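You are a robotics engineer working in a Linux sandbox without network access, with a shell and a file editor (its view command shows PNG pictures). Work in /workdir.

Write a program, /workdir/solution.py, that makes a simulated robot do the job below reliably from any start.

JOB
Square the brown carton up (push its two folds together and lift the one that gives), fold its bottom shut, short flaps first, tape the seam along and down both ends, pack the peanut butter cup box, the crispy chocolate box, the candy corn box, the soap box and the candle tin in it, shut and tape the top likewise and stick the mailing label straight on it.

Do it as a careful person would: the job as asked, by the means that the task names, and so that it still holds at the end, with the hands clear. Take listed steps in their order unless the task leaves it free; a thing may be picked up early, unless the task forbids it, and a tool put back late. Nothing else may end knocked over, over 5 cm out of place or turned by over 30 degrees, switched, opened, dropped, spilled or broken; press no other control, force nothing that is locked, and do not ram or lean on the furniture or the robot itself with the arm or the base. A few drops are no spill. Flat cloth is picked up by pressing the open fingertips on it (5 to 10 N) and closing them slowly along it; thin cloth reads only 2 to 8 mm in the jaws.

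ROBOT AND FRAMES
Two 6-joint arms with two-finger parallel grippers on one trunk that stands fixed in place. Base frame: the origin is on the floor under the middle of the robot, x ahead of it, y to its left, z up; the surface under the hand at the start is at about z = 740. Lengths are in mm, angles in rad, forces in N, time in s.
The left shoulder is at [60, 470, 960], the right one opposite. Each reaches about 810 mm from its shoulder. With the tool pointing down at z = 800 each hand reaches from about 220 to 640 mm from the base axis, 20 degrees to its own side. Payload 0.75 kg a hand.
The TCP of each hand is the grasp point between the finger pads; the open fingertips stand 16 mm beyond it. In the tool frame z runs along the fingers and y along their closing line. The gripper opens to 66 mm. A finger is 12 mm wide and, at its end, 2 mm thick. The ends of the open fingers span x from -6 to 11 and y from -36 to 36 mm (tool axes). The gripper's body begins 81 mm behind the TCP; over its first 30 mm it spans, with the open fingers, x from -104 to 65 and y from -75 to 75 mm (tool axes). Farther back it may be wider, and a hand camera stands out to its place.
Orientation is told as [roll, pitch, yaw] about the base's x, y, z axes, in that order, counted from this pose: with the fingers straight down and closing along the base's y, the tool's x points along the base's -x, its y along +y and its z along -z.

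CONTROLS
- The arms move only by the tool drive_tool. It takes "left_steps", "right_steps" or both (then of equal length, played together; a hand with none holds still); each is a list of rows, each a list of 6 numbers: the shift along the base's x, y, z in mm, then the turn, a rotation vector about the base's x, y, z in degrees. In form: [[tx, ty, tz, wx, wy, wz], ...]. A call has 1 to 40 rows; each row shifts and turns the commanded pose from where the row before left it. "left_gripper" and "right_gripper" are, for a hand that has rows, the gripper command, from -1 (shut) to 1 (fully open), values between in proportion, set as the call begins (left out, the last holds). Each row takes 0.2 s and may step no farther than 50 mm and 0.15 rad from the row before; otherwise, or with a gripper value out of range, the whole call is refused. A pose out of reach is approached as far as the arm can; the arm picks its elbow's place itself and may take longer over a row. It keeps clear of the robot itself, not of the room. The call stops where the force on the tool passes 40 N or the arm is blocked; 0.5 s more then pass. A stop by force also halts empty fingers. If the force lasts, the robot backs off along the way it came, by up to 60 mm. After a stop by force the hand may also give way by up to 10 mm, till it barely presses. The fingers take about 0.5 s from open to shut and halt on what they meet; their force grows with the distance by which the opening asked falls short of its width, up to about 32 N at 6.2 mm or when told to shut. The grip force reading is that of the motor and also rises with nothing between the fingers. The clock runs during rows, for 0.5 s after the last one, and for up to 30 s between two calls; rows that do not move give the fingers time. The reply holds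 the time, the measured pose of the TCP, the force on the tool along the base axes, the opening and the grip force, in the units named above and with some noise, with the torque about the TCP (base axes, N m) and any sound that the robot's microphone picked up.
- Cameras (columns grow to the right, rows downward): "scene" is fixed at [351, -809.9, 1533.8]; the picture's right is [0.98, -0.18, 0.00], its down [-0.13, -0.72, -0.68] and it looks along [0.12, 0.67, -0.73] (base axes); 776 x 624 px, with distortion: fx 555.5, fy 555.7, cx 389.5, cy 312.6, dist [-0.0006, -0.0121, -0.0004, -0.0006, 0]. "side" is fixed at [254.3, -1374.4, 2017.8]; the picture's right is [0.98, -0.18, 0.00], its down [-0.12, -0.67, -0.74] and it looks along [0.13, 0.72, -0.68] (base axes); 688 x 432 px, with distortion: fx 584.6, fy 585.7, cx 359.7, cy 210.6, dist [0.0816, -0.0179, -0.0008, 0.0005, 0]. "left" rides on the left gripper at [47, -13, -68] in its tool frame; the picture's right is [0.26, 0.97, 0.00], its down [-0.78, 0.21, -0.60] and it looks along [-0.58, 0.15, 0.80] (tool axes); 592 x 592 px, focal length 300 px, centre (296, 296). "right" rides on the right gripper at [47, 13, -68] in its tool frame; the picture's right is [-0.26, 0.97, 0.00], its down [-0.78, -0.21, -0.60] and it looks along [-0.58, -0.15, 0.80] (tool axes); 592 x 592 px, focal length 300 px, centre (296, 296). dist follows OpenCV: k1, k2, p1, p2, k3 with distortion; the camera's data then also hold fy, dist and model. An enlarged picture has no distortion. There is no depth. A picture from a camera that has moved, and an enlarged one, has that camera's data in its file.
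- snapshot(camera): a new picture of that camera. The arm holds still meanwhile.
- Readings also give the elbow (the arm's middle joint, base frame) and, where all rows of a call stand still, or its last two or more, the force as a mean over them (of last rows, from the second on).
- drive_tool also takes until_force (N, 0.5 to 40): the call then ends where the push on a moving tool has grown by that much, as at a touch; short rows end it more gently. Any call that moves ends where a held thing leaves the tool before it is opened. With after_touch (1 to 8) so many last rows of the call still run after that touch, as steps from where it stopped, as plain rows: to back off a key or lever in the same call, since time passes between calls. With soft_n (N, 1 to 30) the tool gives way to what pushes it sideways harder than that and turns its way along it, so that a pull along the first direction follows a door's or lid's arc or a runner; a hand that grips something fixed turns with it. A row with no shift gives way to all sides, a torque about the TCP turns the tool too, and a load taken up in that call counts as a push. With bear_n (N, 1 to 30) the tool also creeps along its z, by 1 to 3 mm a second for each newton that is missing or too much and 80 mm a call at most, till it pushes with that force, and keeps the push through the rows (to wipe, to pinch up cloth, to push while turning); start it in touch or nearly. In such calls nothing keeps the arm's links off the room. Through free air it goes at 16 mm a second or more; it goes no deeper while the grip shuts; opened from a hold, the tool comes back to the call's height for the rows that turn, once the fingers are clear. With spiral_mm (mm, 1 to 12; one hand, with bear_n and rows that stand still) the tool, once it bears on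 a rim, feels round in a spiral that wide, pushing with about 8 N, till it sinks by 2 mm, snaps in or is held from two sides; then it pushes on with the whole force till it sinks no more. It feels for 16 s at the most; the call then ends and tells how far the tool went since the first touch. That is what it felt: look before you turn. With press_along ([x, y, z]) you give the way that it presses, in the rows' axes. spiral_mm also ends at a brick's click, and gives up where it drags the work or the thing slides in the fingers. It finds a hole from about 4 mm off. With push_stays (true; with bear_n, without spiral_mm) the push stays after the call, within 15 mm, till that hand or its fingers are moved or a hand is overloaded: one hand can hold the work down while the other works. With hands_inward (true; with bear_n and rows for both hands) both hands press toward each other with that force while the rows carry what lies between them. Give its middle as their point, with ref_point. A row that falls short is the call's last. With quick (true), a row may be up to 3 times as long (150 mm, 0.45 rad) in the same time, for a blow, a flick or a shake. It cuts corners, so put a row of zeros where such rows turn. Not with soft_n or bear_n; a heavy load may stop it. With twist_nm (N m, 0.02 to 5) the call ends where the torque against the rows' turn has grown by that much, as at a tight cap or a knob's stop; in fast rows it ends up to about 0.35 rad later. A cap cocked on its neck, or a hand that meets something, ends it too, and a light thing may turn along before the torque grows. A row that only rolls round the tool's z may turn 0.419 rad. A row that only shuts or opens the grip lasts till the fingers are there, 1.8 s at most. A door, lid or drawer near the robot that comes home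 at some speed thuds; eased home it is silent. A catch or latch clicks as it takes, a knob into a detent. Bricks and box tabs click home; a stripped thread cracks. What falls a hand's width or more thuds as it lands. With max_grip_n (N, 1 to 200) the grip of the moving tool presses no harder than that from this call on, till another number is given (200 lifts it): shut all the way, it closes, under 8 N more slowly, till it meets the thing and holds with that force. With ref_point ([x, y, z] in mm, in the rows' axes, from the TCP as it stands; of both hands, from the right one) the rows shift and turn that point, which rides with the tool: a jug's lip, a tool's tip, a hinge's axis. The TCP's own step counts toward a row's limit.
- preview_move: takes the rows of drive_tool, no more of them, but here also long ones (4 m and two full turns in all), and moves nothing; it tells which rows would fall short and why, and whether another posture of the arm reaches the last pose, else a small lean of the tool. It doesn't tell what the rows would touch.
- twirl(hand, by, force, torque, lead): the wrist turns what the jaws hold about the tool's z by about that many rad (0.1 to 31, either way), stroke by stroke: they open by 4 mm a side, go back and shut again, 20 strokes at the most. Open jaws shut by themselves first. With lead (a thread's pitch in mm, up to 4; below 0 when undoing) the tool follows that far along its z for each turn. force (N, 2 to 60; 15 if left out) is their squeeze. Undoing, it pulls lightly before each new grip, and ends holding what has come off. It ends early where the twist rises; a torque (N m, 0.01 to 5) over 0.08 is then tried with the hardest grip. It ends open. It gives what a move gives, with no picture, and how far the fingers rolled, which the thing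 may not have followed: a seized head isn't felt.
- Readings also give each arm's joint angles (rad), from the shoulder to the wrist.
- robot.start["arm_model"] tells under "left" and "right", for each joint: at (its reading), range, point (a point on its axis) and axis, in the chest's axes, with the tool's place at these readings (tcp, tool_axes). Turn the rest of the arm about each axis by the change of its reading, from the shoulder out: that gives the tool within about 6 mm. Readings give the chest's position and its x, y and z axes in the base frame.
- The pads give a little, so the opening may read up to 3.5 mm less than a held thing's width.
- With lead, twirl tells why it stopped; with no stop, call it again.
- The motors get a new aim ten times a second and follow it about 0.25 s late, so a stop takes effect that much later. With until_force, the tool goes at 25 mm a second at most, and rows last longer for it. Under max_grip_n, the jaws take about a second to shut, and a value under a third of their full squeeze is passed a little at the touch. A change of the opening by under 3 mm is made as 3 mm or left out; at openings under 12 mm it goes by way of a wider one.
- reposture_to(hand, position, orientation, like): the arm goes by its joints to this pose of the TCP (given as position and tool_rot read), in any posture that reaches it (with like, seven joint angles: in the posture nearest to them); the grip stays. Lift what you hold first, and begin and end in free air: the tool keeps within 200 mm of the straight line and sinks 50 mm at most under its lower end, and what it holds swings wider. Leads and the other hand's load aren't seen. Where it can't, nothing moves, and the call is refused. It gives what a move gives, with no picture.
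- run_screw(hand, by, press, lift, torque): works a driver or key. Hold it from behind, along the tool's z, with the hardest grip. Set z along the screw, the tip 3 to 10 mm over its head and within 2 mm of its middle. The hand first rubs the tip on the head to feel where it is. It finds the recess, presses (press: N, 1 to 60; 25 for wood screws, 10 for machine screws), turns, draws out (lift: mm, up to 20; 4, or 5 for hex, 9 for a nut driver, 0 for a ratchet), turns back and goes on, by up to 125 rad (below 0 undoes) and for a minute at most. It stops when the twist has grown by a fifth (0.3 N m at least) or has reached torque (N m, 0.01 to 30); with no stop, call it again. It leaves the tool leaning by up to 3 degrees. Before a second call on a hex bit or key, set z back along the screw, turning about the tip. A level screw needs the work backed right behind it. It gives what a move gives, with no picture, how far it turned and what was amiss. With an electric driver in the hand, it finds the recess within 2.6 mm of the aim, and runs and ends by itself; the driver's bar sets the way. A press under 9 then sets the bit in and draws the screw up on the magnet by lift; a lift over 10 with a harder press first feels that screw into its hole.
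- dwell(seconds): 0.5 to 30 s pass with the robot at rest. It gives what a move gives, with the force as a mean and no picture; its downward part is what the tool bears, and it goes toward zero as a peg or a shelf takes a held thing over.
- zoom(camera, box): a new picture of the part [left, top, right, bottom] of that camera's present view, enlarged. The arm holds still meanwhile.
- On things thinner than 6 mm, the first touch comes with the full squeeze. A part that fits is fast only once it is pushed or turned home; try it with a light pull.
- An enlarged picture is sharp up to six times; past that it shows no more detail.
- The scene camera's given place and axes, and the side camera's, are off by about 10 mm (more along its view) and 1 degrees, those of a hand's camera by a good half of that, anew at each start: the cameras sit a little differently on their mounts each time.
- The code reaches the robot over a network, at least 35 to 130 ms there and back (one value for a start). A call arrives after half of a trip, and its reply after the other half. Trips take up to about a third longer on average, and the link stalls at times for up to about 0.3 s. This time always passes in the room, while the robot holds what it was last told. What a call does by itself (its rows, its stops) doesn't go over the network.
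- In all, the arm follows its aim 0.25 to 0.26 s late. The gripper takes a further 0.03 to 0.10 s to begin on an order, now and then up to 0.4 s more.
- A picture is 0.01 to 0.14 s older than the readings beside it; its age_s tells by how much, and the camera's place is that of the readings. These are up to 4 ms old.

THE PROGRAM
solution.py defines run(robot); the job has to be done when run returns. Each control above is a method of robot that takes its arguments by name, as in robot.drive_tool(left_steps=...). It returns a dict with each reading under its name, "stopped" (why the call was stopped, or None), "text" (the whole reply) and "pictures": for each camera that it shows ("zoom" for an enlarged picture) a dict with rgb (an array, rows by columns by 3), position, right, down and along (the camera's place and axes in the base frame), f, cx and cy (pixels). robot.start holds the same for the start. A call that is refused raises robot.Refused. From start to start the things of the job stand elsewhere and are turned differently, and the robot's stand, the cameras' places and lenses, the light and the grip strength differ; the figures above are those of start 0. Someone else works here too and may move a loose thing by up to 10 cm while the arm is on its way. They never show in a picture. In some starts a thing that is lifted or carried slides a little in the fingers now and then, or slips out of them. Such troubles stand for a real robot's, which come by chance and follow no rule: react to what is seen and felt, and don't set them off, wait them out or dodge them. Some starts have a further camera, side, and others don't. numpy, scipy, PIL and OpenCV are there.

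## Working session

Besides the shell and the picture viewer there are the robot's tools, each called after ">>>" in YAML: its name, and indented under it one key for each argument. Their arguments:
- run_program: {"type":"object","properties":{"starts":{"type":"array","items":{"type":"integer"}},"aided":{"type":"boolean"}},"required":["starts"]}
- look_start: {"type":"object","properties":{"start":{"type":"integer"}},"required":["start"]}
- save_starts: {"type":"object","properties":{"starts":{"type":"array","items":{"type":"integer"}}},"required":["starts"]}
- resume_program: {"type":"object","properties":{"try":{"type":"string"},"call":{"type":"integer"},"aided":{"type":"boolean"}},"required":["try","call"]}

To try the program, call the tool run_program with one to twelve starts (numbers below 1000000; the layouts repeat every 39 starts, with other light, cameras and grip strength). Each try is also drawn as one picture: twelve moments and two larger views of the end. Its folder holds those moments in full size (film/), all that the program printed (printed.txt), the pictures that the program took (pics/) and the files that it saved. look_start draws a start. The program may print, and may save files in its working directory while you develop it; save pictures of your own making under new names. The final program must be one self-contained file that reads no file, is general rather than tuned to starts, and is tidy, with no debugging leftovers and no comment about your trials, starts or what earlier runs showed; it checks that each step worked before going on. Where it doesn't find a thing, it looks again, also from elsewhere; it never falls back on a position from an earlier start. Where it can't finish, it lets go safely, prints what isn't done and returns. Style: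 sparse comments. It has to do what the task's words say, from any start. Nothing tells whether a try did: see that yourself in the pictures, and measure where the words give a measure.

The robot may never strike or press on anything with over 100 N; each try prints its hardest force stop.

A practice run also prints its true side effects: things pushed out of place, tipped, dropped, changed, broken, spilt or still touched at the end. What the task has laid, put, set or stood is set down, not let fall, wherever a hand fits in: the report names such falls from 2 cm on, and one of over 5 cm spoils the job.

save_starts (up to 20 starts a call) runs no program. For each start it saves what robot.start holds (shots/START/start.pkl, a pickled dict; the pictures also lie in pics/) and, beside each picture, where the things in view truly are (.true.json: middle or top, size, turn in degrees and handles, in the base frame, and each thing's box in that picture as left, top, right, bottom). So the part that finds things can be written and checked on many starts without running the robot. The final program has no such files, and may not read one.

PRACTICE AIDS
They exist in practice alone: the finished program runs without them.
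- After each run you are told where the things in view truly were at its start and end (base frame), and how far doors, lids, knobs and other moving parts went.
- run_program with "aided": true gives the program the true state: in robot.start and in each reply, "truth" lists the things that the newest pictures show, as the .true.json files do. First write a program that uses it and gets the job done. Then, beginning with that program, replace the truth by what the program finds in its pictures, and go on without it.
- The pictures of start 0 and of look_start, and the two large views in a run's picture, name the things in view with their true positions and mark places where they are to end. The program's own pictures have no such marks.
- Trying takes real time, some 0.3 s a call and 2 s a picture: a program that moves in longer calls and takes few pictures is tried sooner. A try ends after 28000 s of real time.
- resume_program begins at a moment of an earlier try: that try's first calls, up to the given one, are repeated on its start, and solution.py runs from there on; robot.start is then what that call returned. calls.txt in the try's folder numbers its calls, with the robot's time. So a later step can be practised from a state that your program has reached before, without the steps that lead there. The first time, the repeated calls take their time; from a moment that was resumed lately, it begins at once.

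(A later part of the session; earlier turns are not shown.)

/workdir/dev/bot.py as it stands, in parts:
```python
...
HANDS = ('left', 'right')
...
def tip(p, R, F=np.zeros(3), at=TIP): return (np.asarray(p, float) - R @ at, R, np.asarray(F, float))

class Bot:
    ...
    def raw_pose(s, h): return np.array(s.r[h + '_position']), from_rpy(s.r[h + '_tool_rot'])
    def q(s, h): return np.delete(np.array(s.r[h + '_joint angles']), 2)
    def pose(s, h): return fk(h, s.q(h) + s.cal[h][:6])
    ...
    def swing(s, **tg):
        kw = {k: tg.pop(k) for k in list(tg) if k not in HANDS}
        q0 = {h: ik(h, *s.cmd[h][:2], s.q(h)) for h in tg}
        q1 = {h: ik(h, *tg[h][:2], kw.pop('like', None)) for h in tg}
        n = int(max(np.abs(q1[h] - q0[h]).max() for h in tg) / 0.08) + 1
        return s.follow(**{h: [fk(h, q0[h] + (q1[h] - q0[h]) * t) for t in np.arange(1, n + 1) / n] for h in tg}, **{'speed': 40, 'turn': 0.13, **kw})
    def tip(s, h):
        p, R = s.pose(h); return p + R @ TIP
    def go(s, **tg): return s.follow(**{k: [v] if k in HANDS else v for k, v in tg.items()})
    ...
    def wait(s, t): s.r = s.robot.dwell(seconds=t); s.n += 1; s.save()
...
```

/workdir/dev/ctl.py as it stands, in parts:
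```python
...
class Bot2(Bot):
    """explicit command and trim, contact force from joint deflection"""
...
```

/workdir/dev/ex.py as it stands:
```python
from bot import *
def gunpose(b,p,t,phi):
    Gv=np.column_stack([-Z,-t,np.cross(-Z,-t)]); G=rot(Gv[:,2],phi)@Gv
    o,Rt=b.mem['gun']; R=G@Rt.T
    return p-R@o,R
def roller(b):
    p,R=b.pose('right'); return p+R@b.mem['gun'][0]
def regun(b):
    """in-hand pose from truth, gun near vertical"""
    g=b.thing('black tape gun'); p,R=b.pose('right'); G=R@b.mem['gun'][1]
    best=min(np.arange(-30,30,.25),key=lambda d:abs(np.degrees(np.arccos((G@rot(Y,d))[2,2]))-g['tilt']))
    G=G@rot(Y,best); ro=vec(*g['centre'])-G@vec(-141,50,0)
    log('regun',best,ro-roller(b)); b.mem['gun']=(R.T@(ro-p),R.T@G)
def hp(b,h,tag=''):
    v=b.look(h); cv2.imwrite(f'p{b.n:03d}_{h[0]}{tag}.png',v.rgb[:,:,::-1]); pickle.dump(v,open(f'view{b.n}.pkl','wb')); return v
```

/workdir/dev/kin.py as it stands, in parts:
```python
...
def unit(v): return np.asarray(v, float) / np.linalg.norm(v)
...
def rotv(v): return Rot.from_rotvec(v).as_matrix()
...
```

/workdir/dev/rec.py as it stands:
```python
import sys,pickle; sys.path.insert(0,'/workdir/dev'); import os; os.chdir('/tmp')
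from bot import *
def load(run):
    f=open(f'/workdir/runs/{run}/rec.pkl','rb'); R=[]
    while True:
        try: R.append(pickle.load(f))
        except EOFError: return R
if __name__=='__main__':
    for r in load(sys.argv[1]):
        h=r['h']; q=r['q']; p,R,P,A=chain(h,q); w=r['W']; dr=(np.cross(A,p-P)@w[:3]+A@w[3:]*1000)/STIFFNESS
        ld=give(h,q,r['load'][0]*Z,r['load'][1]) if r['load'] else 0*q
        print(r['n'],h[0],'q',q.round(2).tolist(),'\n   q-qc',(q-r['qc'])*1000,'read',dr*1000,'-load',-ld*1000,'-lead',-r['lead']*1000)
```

```bash
cd /workdir
cat > /tmp/f.py <<'E'
import sys; sys.path.insert(0,'/workdir/dev')
from rec import *
for r in load('055_start16')[:44]:
    p,R=fk(r['h'],r['q']); pc,Rc=fk(r['h'],r['qc']); print(r['n'],r['h'][0],p,p-pc,r['W'][:3],(r['W'][3:]*10),(r['q']-r['qc'])*1000)
E
python3 /tmp/f.py; grep STOP runs/055_start16/log.txt | head -4 | cut -c1-250
```

```text
27 l [450.2 231.6 836. ] [-5.4  3.4 -1.5] [-3.4  2.3  0.7] [0.4 1.4 0.3] [  0.3 -11.4  26.1  -1.1  -7.1  -4.1]
27 r [ 501.2 -235.1  840.1] [-1.   1.7  6.8] [1.3 0.  1.2] [-0.7  0.8  0.1] [  1.1 -15.    2.6   7.8   5.5  -5.7]
28 l [449.9 232.8 756.7] [-1.2  0.1  2.6] [0.6 0.4 6. ] [0.7 1.8 0.2] [  3.7 -12.   13.   -7.6  -8.4   3. ]
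28 r [ 500.1 -236.9  762.8] [-1.6  1.8  9.3] [0.6 0.6 1.8] [-0.6  1.  -0.1] [ -0.8 -24.9  12.7  16.6   4.3 -11.9]
29 l [450.4 232.6 756.3] [-5.4  2.7 11.1] [-17.   10.   26.3] [ 0.9  2.5 -0.6] [  2.3 -35.8  24.2  -4.   18.9  -2.7]
29 r [ 502.2 -236.1  755.1] [-2.6 -2.5 10.2] [-5.2 -2.8  8. ] [-1.1  1.2  0.1] [ -6.9 -34.6  29.4  15.4  -1.5 -12.6]
31 l [450.6 234.8 756.5] [-5.1  4.9 21.3] [-0.6  1.4  1.3] [ 0.8  1.1 -0.2] [ -2.9 -57.6  23.7  -1.6  48.2 -19.6]
31 r [ 501.8 -236.1  755.4] [-2.9 -2.5 20.5] [-2.7 -1.9  2.1] [ 0.6 -0.6 -0.4] [ -6.9 -56.5  32.3  16.   18.4 -12.9]
32 l [450.8 234.6 756.3] [-4.   6.  29.1] [-2.9  2.8  5.3] [-0.3 -0.8 -0.1] [ -7.8 -74.6  24.3   3.7  64.9 -13.6]
32 r [ 502.1 -236.   755.3] [-2.6 -2.4 28.4] [-2.6 -1.6  5.7] [ 0.1 -0.8  0.2] [ -3.8 -69.   25.9   6.2  43.6  -2.9]
33 l [450.6 234.8 756.5] [ -0.3 -16.5  28.1] [-3.   1.6  3. ] [-0.1 -1.1  0. ] [ 28.9 -50.7 -23.8   9.2  63.7  12.7]
33 r [ 504.2 -230.8  755.3] [ -0.4 -15.2  24.5] [1.  1.8 1.7] [ 0.8 -0.9 -0.5] [-28.  -69.7  44.8   7.   30.9 -10.6]
34 l [450.8 234.8 756.6] [ -0.2 -30.9  28.1] [-1.8  1.4  4.2] [-0.5 -1.2 -0.2] [ 55.3 -47.2 -32.8  15.9  44.1  29.9]
34 r [ 504.9 -229.8  755.6] [  1.4 -27.6  24.8] [-1.4  0.2  6.5] [-0.4  0.4 -0.2] [-45.4 -74.   53.8  -8.   43.8  -6.2]
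35 l [451.1 234.6 756.4] [ -5.1 -11.3  25.1] [-3.4  2.   8. ] [ 0.2  0.6 -0.2] [ 22.3 -58.4   6.8  14.9  42.9 -11.2]
35 r [ 505.4 -229.2  755.3] [ 6.  -9.1 27.8] [-2.4 -0.9  5.3] [ 0.4 -0.5 -0.2] [-18.1 -53.9  -1.6 -10.2  57.7  24.2]
36 l [451.  233.8 756.4] [-1.7 21.9 25.3] [-0.6 -0.2  8.2] [ 1.1  1.6 -0.2] [-37.2 -86.3  67.1  -2.2  24.3 -45.2]
36 r [ 504.1 -230.   755.3] [-1.2 23.3 16.3] [-3.6 -1.3  0.5] [ 1.2 -0.9 -0.1] [ 40.9  -6.6 -54.1   5.   61.6  44.8]
37 l [451.3 233.6 756.4] [-2.7 38.1 25.3] [-0.1  1.4  4.8] [0.6 0.7 0.2] [-61.5 -98.8  94.8 -10.9  33.4 -57.2]
37 r [ 505.4 -232.2  755.5] [ 1.9 37.3 22.1] [-4.  -1.5  1.3] [ 0.7 -0.9 -0.1] [ 61.9  -9.1 -73.9  12.2  60.4  55. ]
38 l [451.5 233.5 756.4] [-2.6 20.9 25.3] [-2.7  2.1  6.3] [ 0.2 -0.7 -0.2] [-32.2 -73.8  41.4  -9.2  63.4 -21. ]
38 r [ 506.2 -231.7  755.2] [ 5.  22.  27.5] [-2.3 -1.2  4.5] [0.7 0.2 0. ] [ 30.4 -42.  -27.5  13.6  26.1  17.4]
39 l [451.7 233.3 756.6] [-15.9   3.3  25.5] [-1.3  1.3  7. ] [ 0.1 -0.1 -0.2] [ 12.3 -77.8  49.4  -2.9  62.1  16.4]
39 r [ 506.9 -231.4  755.3] [-9.   6.1 24.5] [ 0.8 -0.5  6.1] [-1.4  1.5  0. ] [ 16.2 -74.3  54.4   8.2   5.3  -3.1]
40 l [452.4 233.1 756.6] [-25.8   2.   25.5] [-1.6  1.2  6.2] [ 0.9  0.1 -0.5] [ 21.9 -90.3  77.3   6.9  60.9  21.7]
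40 r [ 507.5 -231.1  755.5] [-18.4   6.5  24.7] [1.  1.4 6.3] [-1.5  1.6  0.1] [ 24.  -93.1  93.6  11.1  -3.9  13.1]
41 l [452.5 232.7 756.6] [-11.7   1.7  25.5] [-2.8  1.5  6.9] [ 0.  -1.  -0.4] [  6.6 -62.6  17.7   9.8  86.9  -0.4]
41 r [ 507.5 -231.   755.5] [-6.6  5.4 24.7] [-2.8 -1.6  6.4] [ 0.3 -0.7 -0.6] [ 13.2 -57.2  18.1   6.8  45.   -3.4]
42 l [451.6 233.4 756.9] [13.7  1.8 26.5] [-1.   1.1  0.1] [ 0.2 -1.1 -0.2] [-18.8 -50.9 -16.3  -1.5  34.8 -15.1]
42 r [ 505.1 -231.8  755.8] [12.6  2.  14.8] [-2.9 -1.8  0.3] [ 0.6 -1.1 -0.2] [ -9.3 -19.4 -21.    2.7   0.4 -11. ]
43 l [451.6 233.5 756.9] [22.2  2.8 24.4] [ 1.7  4.9 31.4] [ 1.8  4.5 -1.1] [-27.3 -41.8 -26.4 -13.8  12.8 -10.7]
43 r [ 504.7 -231.5  755.7] [25.   4.2 23.9] [14.9  5.  13.5] [ 0.5  0.2 -0.9] [-15.8 -31.8 -33.9  -3.6 -19.5  -2.5]
45 l [452.4 233.2 756.3] [ 6.7  2.1 21. ] [-15.2  12.5  33.5] [ 1.   3.4 -0.8] [ -7.5 -46.5   0.9 -12.7  24.9   9.3]
45 r [ 505.1 -231.7  755.1] [ 9.6  4.6 20.1] [-5.9 -4.  18.9] [-0.2  0.8 -0.1] [ -0.4 -36.4  -8.   -1.8   1.1   3.1]
47 l [452.3 233.2 756.4] [-1.4  2.1 17.2] [-1.4  0.1  6.4] [ 0.4  0.4 -0.1] [ -1.9 -47.5  21.1  -1.3  19.4  -1.7]
47 r [ 504.9 -231.5  755.3] [ 0.8  5.9 16.4] [1.8 1.9 7.3] [-1.7  2.3  0.2] [  7.3 -41.7  18.8   7.2  -8.3  10.3]
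48 l [452.4 232.8 756.4] [-2.6  4.3  7.1] [-11.6   8.4  18.6] [ 1.   3.7 -0.4] [ -5.1 -23.4  16.5   0.4  13.5  -5.7]
48 r [ 504.9 -232.   755.2] [0.8 5.4 6.3] [-3.5 -0.3  4.5] [ 0.9 -1.2 -0.5] [  6.3 -15.    5.    7.6 -10.   -2.8]
50 l [452.7 230.3 766.3] [ -3.4   3.9 -11.7] [-0.2 -0.4 -2.2] [-0.2 -1.3 -0.6] [ -1.7  21.6   7.4  -5.  -10.    6.9]
50 r [ 502.7 -236.4  766.3] [-0.9  1.3 -8.7] [ 4.7  2.8 -2.5] [ 0.6 -0.9  0.6] [  1.   17.4  -0.1   6.2 -15.3  -6.2]
52 l [454.1 228.7 836.3] [ -1.    1.8 -11.9] [-0.1  0.7 -1.8] [-0.9 -1.   0.5] [ -0.4  23.2   4.4  -4.8 -12.4  15.1]
52 r [ 504.9 -236.1  835.4] [ -2.2  -0.2 -13.3] [ 0.3  0.6 -3. ] [ 1.2 -0.8 -0.1] [  0.7  23.5   5.4   2.6 -12.3  -1.7]
53 l [332.  251.3 842.7] [ 2.4 -0.9 -1.1] [ 3.3 -2.2 -0.7] [0.8 0.9 0.5] [ 11.   14.9 -15.4 -35.   15.6  40. ]
53 r [ 322.8 -229.   845.5] [3.2 0.  1.6] [ 3.1  2.5 -1. ] [-0.6  0.8 -0.8] [-15.2   2.5 -12.9  26.3   9.5 -31.6]
STOP 31 stopped in row 2 (left hand): the force on the tool passed its limit at 49 N (the readings are from after the stop); the commanded pose is now the measured one
STOP 32 stopped in row 5 (left hand): the force on the tool passed its limit at 46 N (the readings are from after the stop); the commanded pose is now the measured one
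STOP 33 stopped in row 5 (right hand): the force on the tool passed its limit at 42 N (the readings are from after the stop); the commanded pose is now the measured one
STOP 34 stopped in row 6 (right hand): the force on the tool passed its limit at 43 N (the readings are from after the stop); the commanded pose is now the measured one
```

```bash
cd /workdir; cat > solution.py <<'E'
import sys; sys.path.insert(0,'/workdir/dev')
from ctl import *
import ctl
def run(robot):
    b=Bot2(robot,'054_start16',26); out=[]; rng=np.random.default_rng(0)
    for h,dp,dr in (('left',(0.1,-0.1,4.3),(3.5,-13.5,-.5)),('right',(0,.5,12.1),(-21,-13.1,.6))):
        b.raw[h]=(b.raw[h][0]+dp,b.raw[h][1]@rotv(vec(*dr)/1000))
    def note(kind):
        for h in HANDS: out.append(dict(kind=kind,h=h,q=ik(h,*b.raw_pose(h),b.q(h)),qc=ik(h,*b.raw[h],b.q(h)),W=np.r_[b.r[h+'_force'],b.r[h+'_ft_torque']],p=b.raw_pose(h)[0]))
        pickle.dump(out,open('id.pkl','wb'))
    for spots,R in (({'left':(450,230),'right':(500,-235)},R0),({'left':(330,250),'right':(320,-232)},rot(Y,-10)@Rz(.7)@R0)):
        P={h:tip(vec(*spots[h],750),R) for h in HANDS}
        b.swing(**{h:(P[h][0]+Z*80,P[h][1]) for h in HANDS},left_gripper=-1,right_gripper=-1); b.go(**P,speed=10)
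        P={h:tip(vec(*spots[h],738),R) for h in HANDS}; b.go(**P,speed=2); note('touch')
        P={h:(b.pose(h)[0],R) for h in HANDS}
        for i in range(22):
            a=i*1.1; dz=-3-3*(i%3>0); ta,ra=(18*np.sin(a),4*np.cos(a*1.7)) if i%3 else (0,0); T={}
            for h in HANDS:
                u=unit((P[h][0]-SHOULDER[h])*(1,1,0)); T[h]=(P[h][0]+Z*dz+ta*np.cross(Z,u)+ra*u,R)
            try: b.go(**T,speed=5); b.wait(.5); note('press')
            except RuntimeError: pass
        b.go(**{h:(P[h][0]+Z*80,P[h][1]) for h in HANDS})
E
python3 dev/mock.py
```

```text
mock ok 97
```

>>> resume_program:
  try: "054_start16"
  call: 26
  aided: true

```text
start 16: the program ran to its end; ended at 211 s after 91 calls; force stops 6, the hardest at 50 N; side effects: none; picture: runs/056_start16/film.png
truly, at the start (base frame, mm): brown carton middle [439.0, 75.0, 742.0], turned -90.0 degrees; peanut butter cup box middle [611.0, 437.0, 760.0], turned -6.0 degrees; brown carton inside top [394.0, 75.0, 828.0], turned -90.0 degrees; crispy chocolate box middle [601.0, 345.0, 759.0], turned -4.0 degrees; candy corn box middle [477.0, 452.0, 761.0], turned -9.0 degrees; soap box middle [472.0, 359.0, 761.0], turned -6.0 degrees; candle tin middle [384.0, 408.0, 764.0], turned -96.0 degrees; mailing label middle [464.0, -469.0, 821.0], turned -90.0 degrees; brown carton back bottom flap middle [345.0, -95.0, 752.0], turned to 0.0 degrees (shut 90.0, open 0.0); brown carton front bottom flap middle [345.0, 75.0, 742.0], turned to 0.0 degrees (shut 90.0, open 0.0); brown carton left bottom flap middle [349.0, 110.0, 749.0], turned to 0.0 degrees (shut 90.0, open 0.0); brown carton back wall middle [439.0, -95.0, 752.0], turned to 178.0 degrees (shut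 90.0, open 0.0); brown carton right bottom flap middle [349.0, -130.0, 745.0], turned to -0.0 degrees (shut 90.0, open 0.0); brown carton left wall middle [439.0, 110.0, 749.0], turned to 2.0 degrees (shut 90.0, open 0.0); brown carton right wall middle [439.0, -130.0, 745.0], turned to 2.0 degrees (shut 90.0, open 0.0); brown carton back top flap middle [533.0, -95.0, 752.0], turned to 0.0 degrees (shut 90.0, open 0.0)
truly, at the end (base frame, mm): brown carton middle [439.0, 75.0, 742.0], turned -90.0 degrees; peanut butter cup box middle [611.0, 437.0, 760.0], turned -6.0 degrees; brown carton inside top [394.0, 75.0, 828.0], turned -90.0 degrees; crispy chocolate box middle [601.0, 345.0, 759.0], turned -4.0 degrees; candy corn box middle [477.0, 452.0, 761.0], turned -9.0 degrees; soap box middle [472.0, 359.0, 761.0], turned -6.0 degrees; candle tin middle [384.0, 408.0, 764.0], turned -96.0 degrees; mailing label middle [464.0, -469.0, 821.0], turned -90.0 degrees; brown carton right bottom flap middle [349.0, -130.0, 745.0], turned to -0.0 degrees (shut 90.0, open 0.0); brown carton left bottom flap middle [349.0, 110.0, 749.0], turned to 0.0 degrees (shut 90.0, open 0.0); brown carton back bottom flap middle [345.0, -95.0, 752.0], turned to 0.0 degrees (shut 90.0, open 0.0); black tape gun middle [457.0, -328.0, 775.0], turned 0.0 degrees; brown carton right wall middle [439.0, -130.0, 745.0], turned to 2.0 degrees (shut 90.0, open 0.0); brown carton front bottom flap middle [345.0, 75.0, 742.0], turned to 0.0 degrees (shut 90.0, open 0.0); brown carton left wall middle [439.0, 110.0, 749.0], turned to 2.0 degrees (shut 90.0, open 0.0); brown carton back wall middle [439.0, -95.0, 752.0], turned to 178.0 degrees (shut 90.0, open 0.0)
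truly, parts that move: brown carton back bottom flap turns from 90 (shut) to 0 (open) degrees: 0 at the start, 0 to 0 on the way, 0 at the end; brown carton front bottom flap turns from 90 (shut) to 0 (open) degrees: 0 at the start, 0 to 0 on the way, 0 at the end; brown carton left bottom flap turns from 90 (shut) to 0 (open) degrees: 0 at the start, 0 to 0 on the way, 0 at the end; brown carton back wall turns from 90 (shut) to 0 (open) degrees: 178 at the start, 178 to 178 on the way, 178 at the end; brown carton right bottom flap turns from 90 (shut) to 0 (open) degrees: -0 at the start, -0 to -0 on the way, -0 at the end; brown carton left wall turns from 90 (shut) to 0 (open) degrees: 2 at the start, 2 to 2 on the way, 2 at the end; brown carton right wall turns from 90 (shut) to 0 (open) degrees: 2 at the start, 2 to 2 on the way, 2 at the end; brown carton back top flap turns from 90 (shut) to 0 (open) degrees: 0 at the start, 0 to 0 on the way, 0 at the end
```

```bash
cd /workdir; ls; ls dev; cat dev/kin.py
```

```text
dev
last.sh
mont.py
pics
runs
sh.sh
shots
solution.py
start0
v
__pycache__
bot.py
ctl.py
ex.py
fitarm.py
kin.py
lay.py
mock.py
off.py
rec.py
sfm.py
steps.py
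import numpy as np
from scipy.spatial.transform import Rotation as Rot

R0 = np.diag([-1.0, 1.0, -1.0])
X, Y, Z = np.eye(3)
SHOULDER = {'left': np.array([60.0, 470.0, 960.0]), 'right': np.array([60.0, -470.0, 960.0])}
LO = np.array([-3.054, -1.815, 0.035, -3.054, -1.833, -3.054])
HI = np.array([3.054, 1.222, 3.107, 3.054, 2.199, 3.054])

def vec(*a): return np.array(a, float)
def unit(v): return np.asarray(v, float) / np.linalg.norm(v)
def rot(axis, deg): return Rot.from_rotvec(unit(axis) * np.radians(deg)).as_matrix()
def rotv(v): return Rot.from_rotvec(v).as_matrix()
def logr(R): return Rot.from_matrix(R).as_rotvec()
def from_rpy(rpy): return Rot.from_euler('xyz', rpy).as_matrix() @ R0
def to_rpy(R): return Rot.from_matrix(R @ R0.T).as_euler('xyz')
def aim(z, y=None, x=None):
    z = unit(z)
    if y is not None:
        y = unit(np.asarray(y, float) - z * np.dot(y, z)); x = np.cross(y, z)
    else:
        x = unit(np.asarray(x, float) - z * np.dot(x, z)); y = np.cross(z, x)
    return np.column_stack([x, y, z])
def Rz(a): c, s = np.cos(a), np.sin(a); return np.array([[c, -s, 0], [s, c, 0], [0, 0, 1.]])
def Ry(a): c, s = np.cos(a), np.sin(a); return np.array([[c, 0, s], [0, 1., 0], [-s, 0, c]])
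def Rx(a): c, s = np.cos(a), np.sin(a); return np.array([[1., 0, 0], [0, c, -s], [0, s, c]])
SIGN = {'right': np.array([1, 1, 1, 1, 1, 1.]), 'left': np.array([-1, 1, 1, -1, 1, -1.])}
def chain(hand, q):
    q = np.asarray(q, float) * SIGN[hand]
    s = SHOULDER[hand]
    A = Rz(q[0]); B = A @ Ry(q[1]); e = s + B @ vec(60, 0, 300)
    C = B @ Ry(q[2]); w = e + C @ vec(0, 0, 300)
    D = C @ Rz(q[3]); E = D @ Ry(q[4]); F = E @ Rz(q[5])
    axes = np.array([Z, A[:, 1], A[:, 1], C[:, 2], D[:, 1], E[:, 2]]) * SIGN[hand][:, None]
    return w + 200 * F[:, 2], F, np.array([s, s, e, w, w, w]), axes
def fk(hand, q): return chain(hand, q)[:2]
def ik(hand, p, R, near=None):
    w = np.asarray(p) - 200 * R[:, 2] - SHOULDER[hand]
    q1 = np.arctan2(w[1], w[0]); r = np.hypot(w[0], w[1]); d = np.hypot(r, w[2])
    L1, L2, off = np.hypot(60, 300), 300., np.arctan2(60, 300)
    if d > L1 + L2 - 0.5 or d < 60: return None
    a = np.arccos((L1**2 + d*d - L2**2) / (2*L1*d)); b = np.arccos((L2**2 + d*d - L1**2) / (2*L2*d))
    t = np.arctan2(r, w[2]); q2 = t - a - off; q3 = t + b - q2
    M = (Rz(q1) @ Ry(q2 + q3)).T @ R
    out = []
    for sg in (1, -1):
        q5 = sg * np.arccos(np.clip(M[2, 2], -1, 1))
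        q = vec(q1, q2, q3, np.arctan2(sg*M[1, 2], sg*M[0, 2]), q5, np.arctan2(sg*M[2, 1], -sg*M[2, 0])) * SIGN[hand]
        out.append(q)
    if near is None: return out[0]
    for q in out:
        for j in (3, 5): q[j] += 2*np.pi*np.round((near[j]-q[j])/2/np.pi)
    return min(out, key=lambda q: np.abs(q - near).sum())
def margin(q): return -1 if q is None else float(min((q - LO).min(), (HI - q).min()))
```

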